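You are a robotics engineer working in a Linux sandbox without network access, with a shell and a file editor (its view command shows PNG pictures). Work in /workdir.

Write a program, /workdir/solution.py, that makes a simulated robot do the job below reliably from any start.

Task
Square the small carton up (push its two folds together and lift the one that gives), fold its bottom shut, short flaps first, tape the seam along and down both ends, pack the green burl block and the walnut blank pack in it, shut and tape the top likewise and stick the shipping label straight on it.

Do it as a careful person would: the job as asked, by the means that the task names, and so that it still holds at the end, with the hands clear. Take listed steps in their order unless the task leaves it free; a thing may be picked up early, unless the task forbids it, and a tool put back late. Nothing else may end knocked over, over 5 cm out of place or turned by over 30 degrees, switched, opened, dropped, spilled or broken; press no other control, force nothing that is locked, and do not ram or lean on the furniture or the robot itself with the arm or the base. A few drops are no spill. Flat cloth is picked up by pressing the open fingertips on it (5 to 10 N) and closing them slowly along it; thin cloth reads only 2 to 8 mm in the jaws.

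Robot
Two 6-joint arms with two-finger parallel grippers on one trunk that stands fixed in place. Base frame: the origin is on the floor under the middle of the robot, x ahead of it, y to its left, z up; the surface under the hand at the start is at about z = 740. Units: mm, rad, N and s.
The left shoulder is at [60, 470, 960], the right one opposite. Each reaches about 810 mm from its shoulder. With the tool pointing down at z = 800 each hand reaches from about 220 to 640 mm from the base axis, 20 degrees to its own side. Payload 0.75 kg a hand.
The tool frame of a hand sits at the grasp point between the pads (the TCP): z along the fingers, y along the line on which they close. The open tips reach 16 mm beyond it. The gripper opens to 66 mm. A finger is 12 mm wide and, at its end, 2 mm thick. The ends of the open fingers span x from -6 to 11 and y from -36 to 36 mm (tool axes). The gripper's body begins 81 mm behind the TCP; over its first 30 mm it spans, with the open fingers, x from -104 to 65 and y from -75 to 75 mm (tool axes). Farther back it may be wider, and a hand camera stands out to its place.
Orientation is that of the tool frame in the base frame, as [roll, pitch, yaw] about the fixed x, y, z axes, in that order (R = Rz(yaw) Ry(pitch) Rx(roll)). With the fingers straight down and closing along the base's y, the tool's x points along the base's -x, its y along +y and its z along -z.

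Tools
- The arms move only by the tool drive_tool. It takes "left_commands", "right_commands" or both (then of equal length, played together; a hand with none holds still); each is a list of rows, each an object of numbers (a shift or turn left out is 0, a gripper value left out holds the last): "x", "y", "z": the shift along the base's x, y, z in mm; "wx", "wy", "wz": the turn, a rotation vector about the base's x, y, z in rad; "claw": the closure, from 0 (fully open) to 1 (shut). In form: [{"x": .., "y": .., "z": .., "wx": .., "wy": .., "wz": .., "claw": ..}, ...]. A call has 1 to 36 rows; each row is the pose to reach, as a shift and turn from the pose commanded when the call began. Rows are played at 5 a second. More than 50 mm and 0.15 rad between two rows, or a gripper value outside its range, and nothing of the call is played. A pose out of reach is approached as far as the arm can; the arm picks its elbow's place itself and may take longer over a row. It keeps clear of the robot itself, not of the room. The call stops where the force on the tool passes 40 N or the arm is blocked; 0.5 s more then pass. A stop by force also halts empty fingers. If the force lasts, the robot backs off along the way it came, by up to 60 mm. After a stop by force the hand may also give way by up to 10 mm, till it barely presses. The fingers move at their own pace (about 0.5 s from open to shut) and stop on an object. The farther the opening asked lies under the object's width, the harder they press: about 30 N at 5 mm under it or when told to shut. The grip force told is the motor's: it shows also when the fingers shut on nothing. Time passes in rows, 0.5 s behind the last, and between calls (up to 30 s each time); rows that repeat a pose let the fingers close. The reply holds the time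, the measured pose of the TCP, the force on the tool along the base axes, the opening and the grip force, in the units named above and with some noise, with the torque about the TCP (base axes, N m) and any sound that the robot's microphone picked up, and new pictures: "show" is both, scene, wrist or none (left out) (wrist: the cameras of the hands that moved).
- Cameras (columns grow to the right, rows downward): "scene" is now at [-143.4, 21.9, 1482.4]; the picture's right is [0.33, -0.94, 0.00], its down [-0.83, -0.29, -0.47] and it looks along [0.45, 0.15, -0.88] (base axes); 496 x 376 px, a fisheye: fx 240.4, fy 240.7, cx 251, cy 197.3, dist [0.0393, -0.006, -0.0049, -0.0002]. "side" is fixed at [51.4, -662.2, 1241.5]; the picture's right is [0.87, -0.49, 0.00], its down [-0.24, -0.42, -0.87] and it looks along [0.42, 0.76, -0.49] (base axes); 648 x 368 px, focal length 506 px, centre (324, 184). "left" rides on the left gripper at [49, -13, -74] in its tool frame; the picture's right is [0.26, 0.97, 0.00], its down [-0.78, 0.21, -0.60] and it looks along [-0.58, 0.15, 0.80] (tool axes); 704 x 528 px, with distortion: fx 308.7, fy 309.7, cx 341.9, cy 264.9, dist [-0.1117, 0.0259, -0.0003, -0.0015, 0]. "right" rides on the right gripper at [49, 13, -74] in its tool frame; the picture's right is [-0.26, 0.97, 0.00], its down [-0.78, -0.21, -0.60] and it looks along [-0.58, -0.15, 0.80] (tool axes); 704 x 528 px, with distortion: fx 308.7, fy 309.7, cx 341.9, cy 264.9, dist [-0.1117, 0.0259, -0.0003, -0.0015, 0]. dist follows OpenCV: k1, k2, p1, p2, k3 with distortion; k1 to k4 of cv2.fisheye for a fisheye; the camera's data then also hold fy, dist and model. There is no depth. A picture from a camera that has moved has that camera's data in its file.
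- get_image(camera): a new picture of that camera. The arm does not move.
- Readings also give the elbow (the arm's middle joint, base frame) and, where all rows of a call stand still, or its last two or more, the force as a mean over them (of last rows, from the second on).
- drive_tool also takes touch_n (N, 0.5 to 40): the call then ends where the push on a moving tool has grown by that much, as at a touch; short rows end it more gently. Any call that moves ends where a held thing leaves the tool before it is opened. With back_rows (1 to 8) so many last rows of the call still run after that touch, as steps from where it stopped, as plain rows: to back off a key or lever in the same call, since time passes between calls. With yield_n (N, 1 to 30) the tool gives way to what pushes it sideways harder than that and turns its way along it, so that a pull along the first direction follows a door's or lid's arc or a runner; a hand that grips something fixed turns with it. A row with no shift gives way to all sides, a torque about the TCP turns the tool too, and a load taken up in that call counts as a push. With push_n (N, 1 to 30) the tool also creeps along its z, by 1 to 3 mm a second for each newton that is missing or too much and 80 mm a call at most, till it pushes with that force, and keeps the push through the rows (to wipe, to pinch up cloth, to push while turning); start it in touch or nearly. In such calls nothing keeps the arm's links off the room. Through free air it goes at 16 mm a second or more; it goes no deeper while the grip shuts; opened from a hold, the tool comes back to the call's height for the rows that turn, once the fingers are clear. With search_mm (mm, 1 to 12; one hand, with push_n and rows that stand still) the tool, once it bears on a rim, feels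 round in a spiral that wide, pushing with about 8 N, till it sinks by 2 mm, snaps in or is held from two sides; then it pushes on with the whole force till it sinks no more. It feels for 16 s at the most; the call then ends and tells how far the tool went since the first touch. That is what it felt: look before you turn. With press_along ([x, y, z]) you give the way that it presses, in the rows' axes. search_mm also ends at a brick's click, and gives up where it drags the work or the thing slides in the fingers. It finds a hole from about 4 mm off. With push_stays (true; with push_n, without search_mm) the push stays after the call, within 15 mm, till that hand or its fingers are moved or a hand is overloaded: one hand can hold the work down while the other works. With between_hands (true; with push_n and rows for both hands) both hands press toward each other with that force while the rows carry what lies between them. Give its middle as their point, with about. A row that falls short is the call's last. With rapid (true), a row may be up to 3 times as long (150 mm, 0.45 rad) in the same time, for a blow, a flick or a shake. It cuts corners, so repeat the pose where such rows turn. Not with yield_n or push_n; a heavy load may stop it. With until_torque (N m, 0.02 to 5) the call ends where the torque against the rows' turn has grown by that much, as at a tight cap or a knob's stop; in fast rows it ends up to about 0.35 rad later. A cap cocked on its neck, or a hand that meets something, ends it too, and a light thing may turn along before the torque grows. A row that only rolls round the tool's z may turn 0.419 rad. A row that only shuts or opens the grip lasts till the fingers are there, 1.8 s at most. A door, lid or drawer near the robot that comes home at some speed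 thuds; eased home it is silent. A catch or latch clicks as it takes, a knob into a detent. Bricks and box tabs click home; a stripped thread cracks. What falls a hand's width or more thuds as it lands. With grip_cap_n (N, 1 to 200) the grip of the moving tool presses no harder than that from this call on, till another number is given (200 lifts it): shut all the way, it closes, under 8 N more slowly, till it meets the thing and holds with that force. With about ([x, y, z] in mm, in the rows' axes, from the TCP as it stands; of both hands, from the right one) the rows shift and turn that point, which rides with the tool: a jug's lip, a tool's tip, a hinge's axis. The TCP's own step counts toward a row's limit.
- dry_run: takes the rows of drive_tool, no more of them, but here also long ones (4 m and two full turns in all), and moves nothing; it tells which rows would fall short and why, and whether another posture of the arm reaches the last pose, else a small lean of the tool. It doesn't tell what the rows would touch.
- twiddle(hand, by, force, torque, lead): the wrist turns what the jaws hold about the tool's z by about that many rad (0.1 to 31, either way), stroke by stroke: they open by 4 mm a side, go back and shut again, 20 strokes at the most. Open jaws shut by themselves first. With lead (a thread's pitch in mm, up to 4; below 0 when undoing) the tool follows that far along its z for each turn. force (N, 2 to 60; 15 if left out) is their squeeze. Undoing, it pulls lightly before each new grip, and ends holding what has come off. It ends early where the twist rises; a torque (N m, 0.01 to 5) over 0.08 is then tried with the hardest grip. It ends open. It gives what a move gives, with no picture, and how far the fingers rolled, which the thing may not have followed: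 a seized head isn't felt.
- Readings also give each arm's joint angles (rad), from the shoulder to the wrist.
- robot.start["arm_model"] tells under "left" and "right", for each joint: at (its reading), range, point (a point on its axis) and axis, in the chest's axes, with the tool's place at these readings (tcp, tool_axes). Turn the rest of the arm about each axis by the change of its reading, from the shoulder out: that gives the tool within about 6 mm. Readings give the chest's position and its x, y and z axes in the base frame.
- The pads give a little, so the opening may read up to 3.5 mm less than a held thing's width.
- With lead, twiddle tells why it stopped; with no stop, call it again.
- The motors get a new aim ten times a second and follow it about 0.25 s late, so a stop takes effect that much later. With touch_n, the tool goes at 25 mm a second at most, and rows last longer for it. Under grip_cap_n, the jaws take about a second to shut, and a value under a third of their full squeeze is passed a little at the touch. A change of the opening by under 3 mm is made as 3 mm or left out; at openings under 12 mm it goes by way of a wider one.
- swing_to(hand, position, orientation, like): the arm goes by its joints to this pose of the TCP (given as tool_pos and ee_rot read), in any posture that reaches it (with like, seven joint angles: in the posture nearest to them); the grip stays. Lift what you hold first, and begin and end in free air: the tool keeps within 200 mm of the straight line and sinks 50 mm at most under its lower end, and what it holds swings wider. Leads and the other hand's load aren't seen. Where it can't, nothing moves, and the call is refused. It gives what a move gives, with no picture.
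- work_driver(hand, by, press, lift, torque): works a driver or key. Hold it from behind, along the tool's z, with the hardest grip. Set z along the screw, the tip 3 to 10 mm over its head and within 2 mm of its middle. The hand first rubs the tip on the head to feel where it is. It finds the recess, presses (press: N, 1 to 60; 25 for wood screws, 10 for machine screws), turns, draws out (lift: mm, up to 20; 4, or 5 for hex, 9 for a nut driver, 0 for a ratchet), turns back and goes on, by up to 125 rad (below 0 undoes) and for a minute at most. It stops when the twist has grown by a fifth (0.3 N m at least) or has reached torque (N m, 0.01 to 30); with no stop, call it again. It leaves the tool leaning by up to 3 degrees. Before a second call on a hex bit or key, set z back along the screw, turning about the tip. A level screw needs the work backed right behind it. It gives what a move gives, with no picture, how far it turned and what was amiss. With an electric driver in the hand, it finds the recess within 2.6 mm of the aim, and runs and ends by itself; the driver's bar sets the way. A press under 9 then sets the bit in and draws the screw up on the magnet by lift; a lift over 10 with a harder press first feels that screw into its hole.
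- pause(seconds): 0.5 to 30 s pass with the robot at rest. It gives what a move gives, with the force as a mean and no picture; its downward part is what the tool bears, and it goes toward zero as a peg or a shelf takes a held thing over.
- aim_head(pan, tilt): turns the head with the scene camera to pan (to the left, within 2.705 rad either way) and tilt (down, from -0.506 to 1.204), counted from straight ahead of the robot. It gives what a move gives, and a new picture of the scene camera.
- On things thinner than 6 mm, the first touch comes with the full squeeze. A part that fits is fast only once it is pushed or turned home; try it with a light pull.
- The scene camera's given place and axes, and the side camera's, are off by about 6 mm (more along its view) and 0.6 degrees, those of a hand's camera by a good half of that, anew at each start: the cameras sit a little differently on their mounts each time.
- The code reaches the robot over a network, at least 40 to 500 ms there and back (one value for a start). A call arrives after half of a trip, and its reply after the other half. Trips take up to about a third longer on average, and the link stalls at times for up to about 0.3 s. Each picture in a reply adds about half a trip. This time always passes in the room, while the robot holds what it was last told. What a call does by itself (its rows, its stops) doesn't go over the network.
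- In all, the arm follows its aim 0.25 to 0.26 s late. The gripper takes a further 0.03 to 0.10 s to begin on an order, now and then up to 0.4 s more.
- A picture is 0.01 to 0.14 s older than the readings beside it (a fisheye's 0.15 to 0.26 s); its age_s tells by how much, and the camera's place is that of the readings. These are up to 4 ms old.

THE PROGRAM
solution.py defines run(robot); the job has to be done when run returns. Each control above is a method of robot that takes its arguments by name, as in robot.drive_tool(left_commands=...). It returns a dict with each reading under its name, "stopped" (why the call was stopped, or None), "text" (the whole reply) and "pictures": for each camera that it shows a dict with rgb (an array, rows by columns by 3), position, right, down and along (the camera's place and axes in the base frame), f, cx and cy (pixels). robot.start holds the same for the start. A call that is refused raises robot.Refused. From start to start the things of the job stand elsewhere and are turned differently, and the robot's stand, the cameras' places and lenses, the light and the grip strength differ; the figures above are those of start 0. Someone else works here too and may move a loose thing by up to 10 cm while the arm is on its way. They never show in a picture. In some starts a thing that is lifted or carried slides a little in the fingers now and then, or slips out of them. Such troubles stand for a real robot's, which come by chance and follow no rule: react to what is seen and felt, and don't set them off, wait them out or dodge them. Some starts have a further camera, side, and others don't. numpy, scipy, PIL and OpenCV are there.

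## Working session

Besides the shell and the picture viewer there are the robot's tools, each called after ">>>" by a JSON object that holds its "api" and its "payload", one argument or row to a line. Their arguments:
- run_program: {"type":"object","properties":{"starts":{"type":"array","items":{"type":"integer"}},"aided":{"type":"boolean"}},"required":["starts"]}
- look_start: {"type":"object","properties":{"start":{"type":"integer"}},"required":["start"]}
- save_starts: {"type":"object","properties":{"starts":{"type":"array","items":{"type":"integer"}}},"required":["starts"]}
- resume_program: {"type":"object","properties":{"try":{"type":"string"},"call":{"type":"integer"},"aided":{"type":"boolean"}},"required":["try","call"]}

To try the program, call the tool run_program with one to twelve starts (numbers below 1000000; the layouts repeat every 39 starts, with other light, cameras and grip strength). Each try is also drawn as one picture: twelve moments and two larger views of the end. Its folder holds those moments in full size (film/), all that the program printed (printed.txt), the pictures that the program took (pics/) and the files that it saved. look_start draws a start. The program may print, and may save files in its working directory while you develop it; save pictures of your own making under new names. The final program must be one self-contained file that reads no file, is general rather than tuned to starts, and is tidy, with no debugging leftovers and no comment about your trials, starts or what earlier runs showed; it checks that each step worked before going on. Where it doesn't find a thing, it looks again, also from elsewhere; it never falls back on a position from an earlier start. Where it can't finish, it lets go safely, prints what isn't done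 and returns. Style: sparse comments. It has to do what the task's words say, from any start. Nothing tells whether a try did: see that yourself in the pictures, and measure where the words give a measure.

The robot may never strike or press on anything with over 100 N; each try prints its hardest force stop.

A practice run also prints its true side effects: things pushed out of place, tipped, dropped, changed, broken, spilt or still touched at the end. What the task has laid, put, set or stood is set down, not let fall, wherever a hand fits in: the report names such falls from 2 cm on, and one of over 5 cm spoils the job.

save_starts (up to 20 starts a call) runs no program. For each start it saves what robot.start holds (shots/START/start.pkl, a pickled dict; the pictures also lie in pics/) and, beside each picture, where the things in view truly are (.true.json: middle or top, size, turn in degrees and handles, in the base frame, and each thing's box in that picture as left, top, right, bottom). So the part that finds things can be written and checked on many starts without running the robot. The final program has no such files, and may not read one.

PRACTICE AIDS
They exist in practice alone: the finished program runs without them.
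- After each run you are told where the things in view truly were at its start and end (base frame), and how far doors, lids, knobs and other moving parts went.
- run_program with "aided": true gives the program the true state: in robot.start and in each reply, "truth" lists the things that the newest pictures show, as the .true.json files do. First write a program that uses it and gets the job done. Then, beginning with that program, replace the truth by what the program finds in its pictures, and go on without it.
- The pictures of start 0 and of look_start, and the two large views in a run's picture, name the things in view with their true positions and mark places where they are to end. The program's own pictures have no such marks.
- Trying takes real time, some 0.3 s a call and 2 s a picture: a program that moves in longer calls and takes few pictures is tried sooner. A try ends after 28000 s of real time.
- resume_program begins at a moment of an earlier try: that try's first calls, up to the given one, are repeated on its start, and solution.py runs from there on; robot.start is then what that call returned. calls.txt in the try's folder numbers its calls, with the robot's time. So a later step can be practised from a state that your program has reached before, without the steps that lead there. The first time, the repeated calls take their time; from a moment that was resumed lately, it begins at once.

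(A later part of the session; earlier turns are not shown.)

```bash
cd /workdir && ls && wc src/* && cat mk.sh && cat src/f_job*
```

```text
__pycache__
an1.py
an2.py
an3.py
an4.py
cal_cmd.pkl
cal_free.pkl
cal_load.pkl
crop.py
ed.py
ex
k1.py
last.sh
lay.py
layouts.pkl
lg.py
lib.py
lt.py
mf.sh
mk.sh
mock.py
mock_extra.py
mockall.sh
mont.py
o.sh
p.sh
pics
plib.py
q1.py
q2.py
q20.py
q21.py
q22.py
q23.py
q24.py
q25.py
q26.py
q27.py
q28.py
q3.py
q30.py
q31.py
q32.py
q33.py
q34.py
q4.py
q40.py
q41.py
q42.py
q43.py
q44.py
q45.py
q46.py
q47.py
q48.py
q49.py
q5.py
q50.py
q51.py
q52.py
q53.py
q54.py
q55.py
q56.py
q57.py
q58.py
q6.py
q60.py
q61.py
q62.py
q63.py
q64.py
q65.py
q66.py
q67.py
q68.py
q69.py
q7.py
q70.py
q71.py
q72.py
q73.py
q74.py
q75.py
q76.py
q8.py
q9.py
r1.py
r2.py
r3.py
rl.py
rt.py
runs
s.sh
sees.py
shots
solution.py
src
src_ctx10a
src_ctx11a
src_ctx12a
src_ctx13a
src_ctx14a
src_ctx15a
src_ctx16a
src_ctx16b
src_ctx6
src_run082
start0
t1.py
t2.py
t3.py
t4.py
t5.py
t6.py
t7.py
t8.py
t9.py
tab.py
tab2.py
tp.py
v
   219   1046   6665 src/a_core.py
   273   1754  13230 src/b_robot.py
    66    563   3432 src/c_carton.py
   159   1125   8460 src/d1_fit.py
   388   2958  20444 src/d2_eyes.py
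   119    976   7164 src/dev.py
   681   4707  29922 src/e_moves.py
   566   2706  24899 src/f_job.py
  2471  15835 114216 total
#!/bin/bash
# mk.sh final | mk.sh SNAPS LAST [RUN STEP] [extra.py via $EX]
cd /workdir; S="src/a_core.py src/b_robot.py src/c_carton.py src/d1_fit.py src/d2_eyes.py src/e_moves.py src/f_job.py"
if [ "$1" = final ]; then cat $S | grep -Ev '^\s*(note|state|[a-z]?snap)\(' > solution.py
else R=None; [ -n "$3" ] && R="'$(ls -d /workdir/runs/$3*)/state_$4.pkl'"
 (cat $S src/dev.py $EX; echo "SNAPS, LAST, RESUME = $1, $2, $R") > solution.py; fi
python3 -m py_compile solution.py


LOOKS = ((-0.1, 0.8), (0.35, 0.75), (-0.55, 0.75))
SHUT = (90, 90, 90, 90)
GROUND = pose((0, 0, TABLE - 50)), vec(2000, 2000, 50)
LABEL_SPOT = pose((0, -30, CARD))
STAND = pose(PLATFORM.mean(0) - 50 * Z), (PLATFORM[2] - PLATFORM[0]) / 2 + (18, 0, 60)


def near(A, B, mm, deg):
    return np.linalg.norm(A[:2, 3] - B[:2, 3]) < mm and gap(A, B)[1] < math.radians(deg)


def flare(box):
    return max(-box.flaps[::2].min(), 0)


def footprint(T, half):
    return apply(T, outline(CORNERS[[1, 3, 7, 5]] * half, [8] * 4)[:, 0])


def block_box(name, A):
    half = BLOCKS[name][0] / 2
    return shifted(A, half[2] * Z), half


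class Job:
    def __init__(self, robot):
        self.rig = Rig(robot)
        self.eyes = Eyes(self.rig)
        self.blocks, self.packed, self.taken = {}, [], None
        self.box, self.gun_grip, self.tries = None, GUN_GRIP, 0
        self.heights = cycle((3.6, 3.0, 4.4, 3.4, 5.2))

    @property
    def held(self):
        return self.taken if self.rig.left.weight else None

    def steps(self):
        return [("look the table over", self.survey), ("make room", self.make_room), ("square the carton up", self.square_up),
                ("stand it on end", self.stand_up), ("fold the bottom shut", self.shut_bottom), ("tape the bottom", self.tape),
                ("turn it over", self.turn_over), ("pack the blocks", self.pack), ("fold the top shut", self.shut_top), ("tape the top", self.tape),
                ("stick the label on", self.stick_label), ("put the tape gun back", self.tidy_up)]

    def attempt(self, step):
        for self.tries in range(5):
            try:
                return step()
            except Failed as why:
                note('  FAILED: %s' % why)
                trouble = why
                self.back_off()
        raise trouble

    def back_off(self):
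        rig = self.rig
        for arm in (rig.right, rig.left):
            back = -arm.goal[:3, 2] * (arm.effort[2] > -5)
            with suppress(Failed):
                rig.go(arm, arm.read, opening=None if arm.weight else max(arm.opening, 40), hold=2)
                rig.go(arm, *arm.away(20 * Z + 25 * back, 90 * Z + 50 * back), speed=80)
        with suppress(Failed):
            self.lay_gun_down()
        with suppress(Failed):
            rest(rig)

    def persist(self, arm, action):
        """Try something with one hand a few times while the other one stays where it is."""
        for _ in range(4):
            try:
                return action()
            except Failed as why:
                note('  retry: %s' % why)
                trouble = why
                if arm.weight:
                    break
                self.rig.go(arm, *arm.away(0, 70 * Z), opening=60)
                rest(self.rig, arm)
        raise trouble

    def turn_head(self, pan, tilt):
        return self.rig.call("aim_head", pan=pan, tilt=tilt)["pictures"]["scene"]

    def find(self, what, finder):
        """Look for a thing; if need be, with the free arms drawn back and from other sides."""
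        rig = self.rig
        found = finder(self.eyes.view(rig.picture("scene")))
        if found is None:
            note('  %s not seen at once' % what)
            free = [a for a in (rig.left, rig.right) if not (a.weight or a.effort.any() or a.opening < 12)]
            if free:
                rest(rig, *free)
            for look in LOOKS[::-1]:
                if found is None or look == LOOKS[0]:
                    view = self.eyes.view(self.turn_head(*look))
                    found = finder(view) if found is None else found
        if found is None:
            raise Failed(f"{what} can't be seen")
        return found

    def see(self, *guesses, **spread):
        """Find the carton near one of the states that it may be in, or else farther off."""
        def finder(view):
            fits = [find_carton(view, box, **spread) for box in guesses]
            for d in sorted(grid((-50, 0, 50), range(-150, 151, 50)), key=np.linalg.norm):
                if max(found for _, found in fits) < 0.64:
                    fits += [find_carton(view, Carton(box.stance, box.state + np.pad(d, (0, 7))), **{**spread, "spread": (25, 25, 14)}) for box in guesses]
            box, found = max(fits, key=lambda fit: fit[1])
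            csnap(self.rig, box, found)
            return box if found > (0.66 if box.stance == "lying" else 0.57) else None

        return self.keep(self.find("the carton", finder))

    def keep(self, box):
        self.box, self.rig.obstacles["carton"] = box, box.bounds()
        return box

    def see_flat(self):
        box = Carton.at("lying", self.find("the flat carton", find_flat), angle=2)
        csnap(self.rig, box, 1)
        return self.keep(box)

    def see_blocks(self):
        """A block that is out of sight has the other one lying on it."""
        names = [name for name in BLOCKS if name not in self.packed and name != self.held]

        def finder(view):
            found = {name: find_block(view, name, TABLE) for name in names}
            seen = [A for A in found.values() if A is not None]
            if len(seen) == len(names) and (len(seen) < 2 or gap(*seen)[0] > 42):
                return found
            if len(names) == 2 and self.piled:
                upper, lower = sorted(names, key=lambda name: name != self.piled)
                A = find_block(view, upper, TABLE + BLOCKS[lower][0][2])
                return None if A is None else {upper: A, lower: placed(*A[:2, 3], TABLE, heading(A))}

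        self.blocks = self.find("a block", finder)
        self.piled = next((name for name, A in self.blocks.items() if A[2, 3] > TABLE), None)
        bsnap(self.rig, self.blocks)
        return self.blocks

    def things(self, *but):
        return [STAND, self.feeder[0], (self.label, vec(*LABEL / 2 + 10, 8))] + [block_box(name, A) for name, A in self.blocks.items() if name not in but]

    def left_limit(self, name):
        """How far to the left the table is free of this block; in line with the carton the left hand needs more room."""
        p = footprint(*block_box(name, self.blocks[name]))
        return (p[:, 1] + np.interp(np.abs(p[:, 0] - self.x), (50, 90), (0, 40))).min()

    def survey(self):
        rest(self.rig)
        for pan in (0.0, 0.3, -0.3):
            if not self.eyes.head_known:
                self.eyes.calibrate_head(self.turn_head(pan, 1.15))
        self.x = max(350, find_table_edge(self.eyes.view(self.turn_head(*LOOKS[0]))) + 96)
        self.label = self.find("the label", find_label)
        self.feeder = [(self.label @ pose((26, 0, -38)), vec(59, 60, 38)), (self.label, vec(*LABEL / 2, 1))]
        self.gun_home = self.see_gun()
        self.piled = None
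        self.see_blocks()
        C = self.see_flat().base
        marks = [(flat_model(), C)] + [(block_model(name), A) for name, A in self.blocks.items()]
        for arm, y in ((self.rig.left, -15), (self.rig.right, -75)):
            views = []
            for T in gazes(arm.side, apply(C, y * Y), self.things()):
                self.rig.travel({arm: T}, {arm: 66})
                views.append(self.eyes.hand_view(arm))
            rest(self.rig, arm)
            self.eyes.calibrate_arm(arm.side, views, marks)

    def make_room(self):
        self.clear_blocks()
        x, y = max(356, self.x - 36), min(self.box.base[1, 3], min(map(self.left_limit, self.blocks)) - 345)
        spots = (placed(x, np.clip(y, -228 + 0.6 * (x - 356), -120), TABLE, 0) for x in (x, x - 10, x - 20))
        self.flat_spot = best(spots, lambda C: clearance([left_stop(C, 130, 0), left_stop(C, 190, 30)], self.feeder), 14)
        view = self.eyes.view(self.rig.picture("scene"))
        self.parking = parking(view, self.see_gun(), self.flat_spot)
        note('  spot %s parking %s %.0f' % (self.flat_spot[:2, 3], self.parking[:2, 3], heading(self.parking)))
        self.move_gun(self.parking)

    def hover(self, arm, finder, planner, checker):
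        """Take a hand to the beginning of its path to a thing; returns where that then is, for somebody may move it meanwhile."""
        A = finder()
        for _ in range(3):
            self.rig.travel({arm: posture(arm.side, *planner(A))}, {arm: 66})
            if checker(self.eyes.hand_view(arm), A):
                return A
            rest(self.rig, arm)
            before, A = A, finder()
            if near(before, A, 6, 4):
                break
        self.rig.travel({arm: posture(arm.side, *planner(A))})
        return A

    def see_gun(self):
        """Where the head doesn't see it, the right hand looks round."""
        rig = self.rig

        def finder(view):
            if self.box:
                view.hide(self.box.corners())
            return find_gun(view)

        with suppress(Failed):
            return self.find("the tape gun", finder)
        for y, turn in ((-400, 45), (-470, 0), (-560, -50)):
            rig.travel({rig.right: pose((430, y, 1060), rot(Z, turn) @ DOWN)}, {rig.right: 66})
            A = finder(self.eyes.hand_view(rig.right))
            if A is not None:
                return A
        raise Failed("the tape gun can't be seen")

    def move_gun(self, goal):
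        rig, boxes = self.rig, [GROUND, STAND, self.box.bounds()]
        misses = 0

        def plan(A):
            return gun_move(A, goal, boxes, misses != 2)

        def move():
            nonlocal misses
            A = self.hover(rig.right, self.see_gun, lambda A: plan(A)[1], gun_seen_at)
            action, way = plan(A)
            note('  %s from %s %.0f %.1f comfort %.2f' % (action.__name__, I(A[:3, 3]), heading(A), A[2, 2], comfort({"right": way}, boxes)))
            misses += 1
            action(rig, way)
            misses = 0
            rest(rig, rig.right)

        for _ in range(8):
            if near(self.see_gun(), goal, 22, 10):
                return
            self.persist(rig.right, move)
        raise Failed("the tape gun won't go to its place")

    def clear_blocks(self):
        """Lay a block that is in the way of the work on the other one."""
        if self.held is None:
            self.see_blocks()
            name = min(self.blocks, key=self.left_limit)
            if self.piled or self.left_limit(name) > 95:
                return
            self.draw_out(max(self.blocks, key=self.left_limit))
            self.fetch(name)
        name, L = self.held, self.rig.left
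        rest(self.rig, L)
        self.see_blocks()
        (lower, A), = self.blocks.items()
        down = at_block(shifted(A, BLOCKS[lower][0][2] * Z), self.things(lower))[1]
        self.piled = name
        put_block(self.rig, [shifted(down, d * Z) for d in (70, 15, -2)])
        rest(self.rig, L)
        self.see_blocks()

    def label_gap(self, name, A):
        """How far a block at A, and the fingers that take it, stay from the label."""
        path = at_block(A, self.things(name))
        return min(clearance(path, self.feeder, HULL), outside(footprint(placed(*A[:2, 3], LABEL_Z, heading(A)), BLOCKS[name][0] * (0.5, 0.5, 0)), *self.feeder[1]).min())

    def hover_at_block(self, name, *holds):
        def planner(A):
            return at_block(A, self.things(name), *holds)

        return planner(self.hover(self.rig.left, lambda: self.see_blocks()[name], planner, lambda view, A: block_seen_at(view, name, A)))

    def draw_out(self, name):
        """A block that lies too near the label is taken by its end and drawn away from it."""
        if self.label_gap(name, self.blocks[name]) < 7:
            path = self.hover_at_block(name, ((28, 30), (28, 45), (42, 48), (55, 50)))
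            shift = best((-d * self.label[:3, 0] for d in range(15, 70, 8)), lambda d: self.label_gap(name, shifted(self.blocks[name], d)), 16)
            draw_block(self.rig, path, shift)
            rest(self.rig, self.rig.left)

    def fetch(self, name):
        def take():
            self.draw_out(name)
            self.way_back = self.hover_at_block(name)
            if self.label_gap(name, self.blocks[name]) < 4:
                raise Failed("a block lies too near the label")
            take_block(self.rig, self.way_back)

        self.taken = name
        self.persist(self.rig.left, take)

    def square_up(self):
        rig, bends = self.rig, 0
        if self.tries:
            self.see_tube(self.box.base, (4, 20, 40, 62, 85), (0, 40))
            self.clear_blocks()
        else:
            self.see_flat()
        for _ in range(12):
            C, angle = self.box.base, self.box.angle
            if angle > 87 - 4 * bends:
                return
            if angle < 30 and not near(C, self.flat_spot, *((16, 6) if angle < 9 else (40, 12))):
                self.see_tube(drag(rig, C, self.flat_spot, ON_FLAT, self.things(), 60 + 2.5 * angle), (angle / 2,), (0, 30))
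            elif angle < 9:
                crack_open(rig, C, next(self.heights))
                self.see_tube(C, (4, 18), (12,))
            else:
                C = raise_walls(rig, C, angle)
                bends += 1
                overbend(rig, C, 5 * bends)
                rest(rig)
                self.see_tube(C, (78, 92), (-10, 15, 40))
        raise Failed("the walls won't stand square")

    def see_tube(self, C, angles, shifts):
        box = self.see(*(Carton.at("lying", C @ pose(y * Y), angle=a) for a in angles for y in shifts), walls=8, flaps=2)
        return self.see_flat() if box.angle < 6 else box

    def handy(self, plan):
        return comfort(tumble_paths(*plan)[0], self.things())

    def tip_over(self, plans, stance, yaw):
        """Tumble the carton by the most comfortable of these plans, and see that it stands as it should."""
        plan = best(plans, self.handy, 0.12)
        self.tumbled = Carton.at(stance, plan[1] @ placed(0, 0, 0, yaw))
        tumble(self.rig, *plan)
        if self.see(self.tumbled, self.box, walls=12).stance != stance:
            raise Failed("the carton slipped")

    def stand_up(self):
        if self.tries and self.see(self.box, self.tumbled).stance == "on flaps":
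            return
        box = self.box
        start = placed(*box.frame[:3, 3], box.yaw)
        ends = (placed(max(370, self.x), y, TABLE + FLAP + DEEP / 2, 0) for y in (-140, -160, -180, -200, -215))
        # With one fingertip above the other, the hands keep the loose walls square.
        self.tip_over(((start, end, LONG + 2 * CARD, TABLE + 172, (90, 180), (tilt, 103), -28) for end in ends for tilt in (95, 85)), "on flaps", -90)

    def turn_over(self):
        def handy(B):
            return max(map(self.handy, self.flips(B)))

        if self.tries and self.see(self.box, self.tumbled).stance == "on bottom":
            return
        for _ in range(2):
            if handy(self.box.rim) < 0.05:
                self.shove(best((self.rim_at(x, y, -12) for y in (-150, -175, -200) for x in (375, 355, 335) if x > self.x - 45), handy, 0.18))
        self.tip_over(self.flips(self.box.rim), "on bottom", 0)

    def shove(self, spot):
        spot = drag(self.rig, self.box.rim, spot, ON_SHUT, self.things())
        self.see(Carton.at(self.box.stance, spot, SHUT), self.box, flaps=2)

    def flips(self, B):
        ends = (placed(x, y, TABLE + CARD + DEEP / 2 + 12, 0) for y in (-180, -195) for x in (max(375, self.x), 395, 358, 342) if x > self.x - 40)
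        return ((shifted(B, -(DEEP / 2 + 12) * Z), end, SHORT + 2 * CARD, TABLE + 185, (180, 0), (102.5, 77.5)) for end in ends)

    def rim_at(self, x, y, yaw):
        return placed(x, y, self.box.rim[2, 3], yaw)

    def top_spot(self):
        return self.rim_at(max(365, self.x), -85, -33)

    def shut_bottom(self):
        self.shut(self.rim_at(max(352, self.x - 38), -115, -23))

    def shut_top(self):
        self.shut(self.top_spot())

    def see_flaps(self):
        return self.see(*(Carton.at(self.box.stance, self.box.base, (a, b, a, b)) for a, b in ((-25, 0), (0, 85), (50, 85), (90, 90))), flaps=18)

    def shut(self, spot):
        """Ends with the left hand holding both long flaps down."""
        rig, box = self.rig, self.box
        self.spot = spot
        if self.tries:
            box = self.see_flaps()
        if box.flaps[::2].max() < 30:
            if not near(box.rim, spot, 18, 6) or comfort(short_paths(box.rim)) < 0:
                self.lead(take_flap(rig, [box.rim, spot], box.flaps[0]), spot)
                release_flap(rig)
                box = self.see(self.box, spread=(8, 8, 4))
            fold_short_flaps(rig, box.rim, 12 + 4 * self.tries)
            approach(rig, long_paths(box.rim, flare(box)), 30)
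            box = self.see(Carton.at(box.stance, box.base, (box.flaps[0], 88, box.flaps[2], 88)), spread=(8, 8, 4))
            if box.flaps[1::2].min() < 76:
                raise Failed("the short flaps sprang back")
        if box.flaps[::2].min() < 80:
            fold_long_flaps(rig, box.rim, flare(box))
            box = self.see(Carton.at(box.stance, box.base, SHUT), spread=(8, 8, 4), flaps=2)
        elif not near(box.rim, spot, 25, 9):
            self.shove(spot)
        straddle(rig, self.box.rim)
        rest(rig, rig.right)

    def tape(self):
        rig = self.rig
        if self.tries:
            with suppress(Failed):
                self.move_gun(self.parking)
            if self.see_flaps().flaps.min() > 75 and self.taped():
                return
            self.shut(self.spot)
        self.persist(rig.right, self.fetch_gun)
        gsnap(rig, 'hover')
        T = self.sight(rig.right.read @ inv(GUN_GRIP))
        if T is None or np.any(np.greater(gap(self.gun_grip, GUN_GRIP), (40, 0.28))):
            raise Failed("the tape gun has shifted in the hand")
        rips = tape_seam(rig, self.box.rim, inv(T) @ rig.right.goal, self.sight)
        note('  rips %s' % rips)
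        self.lay_gun_down()
        rest(rig, rig.left)
        self.see(self.box, flaps=2)
        if not self.taped():
            raise Failed("the tape doesn't cover the seam and both ends")

    def taped(self):
        """The head sees the seam and the near end; the right hand looks at the far end."""
        rig = self.rig
        _, seam, near_end = tape_shares(self.eyes.view(rig.picture("scene")), self.box)
        note('  tape seam %.2f near %.2f' % (seam, near_end))
        if seam < 0.8 or near_end < 0.6:
            return False
        rig.travel({rig.right: behind(self.box.rim)}, {rig.right: 66})
        far_end = tape_shares(self.eyes.hand_view(rig.right), self.box)[0]
        note('  tape far %.2f' % far_end)
        rest(rig, rig.right)
        return far_end > 0.6

    def sight(self, T):
        T = self.eyes.held_gun(T, self.box)
        note('   sight', None if T is None else I(apply(inv(self.box.rim) @ T, ROLLER) - CARD * Z))
        if T is not None:
            self.gun_grip = inv(T) @ self.rig.right.read
        return T

    def lead(self, G, spot):
        """Slide the carton by its flap till it is seen at the spot; returns the grip as it then is."""
        for _ in range(3):
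            slide(self.rig, G, spot)
            box = self.see(Carton.at(self.box.stance, spot, self.box.flaps))
            G = inv(box.rim) @ self.rig.right.goal
            if near(box.rim, spot, 8, 3):
                break
        return G

    def fetch_gun(self):
        """Ends with the gun hanging over the carton's far end."""
        rig, gun = self.rig, self.see_gun()
        if not near(gun, self.parking, 50, 20) or ease("right", raising(gun))[0] < 0:
            self.move_gun(self.parking)
        self.see(self.box, spread=(6, 6, 3), flaps=2)
        self.gun_grip = GUN_GRIP
        take_gun(rig, raising(self.hover(rig.right, self.see_gun, raising, gun_seen_at)))
        rig.travel({rig.right: posture("right", *taping(self.box.rim))})

    def lay_gun_down(self):
        if self.rig.right.weight:
            put_gun(self.rig, self.parking, self.gun_grip)

    def look_inside(self):
        """A block that has slipped may have fallen into the carton."""
        rig, B = self.rig, self.box.rim
        rig.travel({rig.right: B @ pose((-50, 0, 160), DOWN)}, {rig.right: 66})
        view = self.eyes.hand_view(rig.right)
        self.packed += [name for name in BLOCKS if name not in (*self.packed, self.held) and block_inside(view, name, B)]
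        rest(rig, rig.right)

    def pack(self):
        rig, box = self.rig, self.box
        if self.tries:
            box = self.see(box, flaps=20)
            self.look_inside()
        if box.flaps[::2].max() > -25:
            spread_flaps(rig, box.rim)
            box = self.see(Carton.at(box.stance, box.base, (-50, 0, -50, 0)))
        rest(rig, rig.left)
        aside = self.rim_at(box.base[0, 3], -180, 0)

        def suits(B):
            walls = footprint(B, vec(LONG / 2 + CARD, SHORT / 2 + CARD, LABEL_Z - B[2, 3]))
            return min(comfort({"left": packing(B, TABLE)}), *(outside(walls, *part).min() / 50 for part in self.feeder))

        spot = best((self.rim_at(x, y, yaw) for x in (min(self.x, 365), 345, 325) for y in (-70, -50, -90) for yaw in (3, 15, -9)), suits)
        G = take_flap(rig, [box.rim, aside, spot, self.top_spot()], box.flaps[0])
        while len(self.packed) < len(BLOCKS):
            if self.held is None:
                slide(rig, G, aside)
                self.keep(Carton.at(box.stance, aside, box.flaps))
                self.see_blocks()
                self.fetch(self.piled or next(iter(self.blocks)))
            name, floor = self.held, TABLE + CARD + sum(BLOCKS[name][0][2] for name in self.packed)
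            rig.travel({rig.left: posture("left", *packing(spot, floor))})
            G = self.lead(G, spot)
            put_block(rig, packing(self.box.rim @ pose((0, 0, 9, -9, 0)[self.tries] * Y), floor))
            hsnap(rig, 'packed')
            self.packed.append(name)
            self.blocks.pop(name, None)
            rest(rig, rig.left)
        self.lead(G, self.top_spot())
        release_flap(rig)
        self.see(self.box, spread=(8, 8, 4))

    def label_ways(self, B):
        return label_paths(self.label, B @ LABEL_SPOT, self.feeder, Carton.at(self.box.stance, B, SHUT).bounds())

    def fetch_label(self):
        rig, L = self.rig, self.rig.left
        self.label = self.find("the label", find_label)
        for _ in range(2):
            if self.label_ways(self.box.rim)[0] < 0.08:
                spots = (shifted(self.top_spot(), -d * Y) for d in (0, 45, 75, 100))
                self.shove(best(spots, lambda B: min(self.label_ways(shifted(B, d * Y))[0] for d in (0, 20)), 0.1))
        take = self.label_ways(self.box.rim)[1]
        self.way_back = take[4:1:-2]
        take_label(rig, take)
        rig.go(L, *L.away(130 * Y - 40 * X))
        if self.label_at(self.eyes.view(rig.picture("scene")), self.label) is not None:
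            L.carry()
            raise Failed("the label stayed on the feeder")

    def stick_label(self):
        rig = self.rig
        P = self.see(self.box, flaps=2).rim @ LABEL_SPOT
        if self.tries and not rig.left.weight and self.label_at(self.eyes.view(rig.picture("scene")), P) is not None:
            rig.travel({rig.right: thumb(P, 42, 40)}, {rig.right: 44})
        else:
            if not rig.left.weight:
                self.fetch_label()
            P = self.box.rim @ LABEL_SPOT
            lay_label(rig, self.label_ways(self.box.rim)[2], P)
        press_label(rig, P)
        rest(rig)
        P = self.see(self.box, flaps=2).rim @ LABEL_SPOT
        A = self.find("the label on the carton", lambda view: self.label_at(view, P))
        note('  label', I((inv(P) @ A)[:2, 3]), '%.1f' % heading(inv(P) @ A))
        if not near(A, P, 25, 8):
            raise Failed("the label lies askew")

    @staticmethod
    def label_at(view, P):
        A = fit_level(view, label_model(), (*P[:2, 3], heading(P)), P[2, 3], 0.4, (8, 8, 6))
        return A if A is not None and view.shows(on(A, grid((-52, 0, 20, 52), (-32, 0, 32))), white) > 0.4 else None

    def tidy_up(self):
        self.move_gun(self.gun_home)

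    def let_go(self):
        """Put what the left hand still holds back where it came from."""
        rig, L = self.rig, self.rig.left
        if L.weight:
            over, down = self.way_back[:2]
            rig.travel({L: posture("left", over, down)})
            rig.go(L, down, speed=60)
            L.carry()
            rig.go(L, down, down, down @ pose(-60 * Z), opening=60)
            rest(rig)


def run(robot):
    job = Job(robot)
    steps = job.steps()
    for k, (name, step) in enumerate(steps):
        try:
            job.attempt(step)
        except Failed as why:
            with suppress(Failed):
                job.let_go()
            print(f"Stopped because {why}. Not done: {', '.join(name for name, _ in steps[k:])}.")
            return
    print("The carton is packed, taped and labelled.")
```

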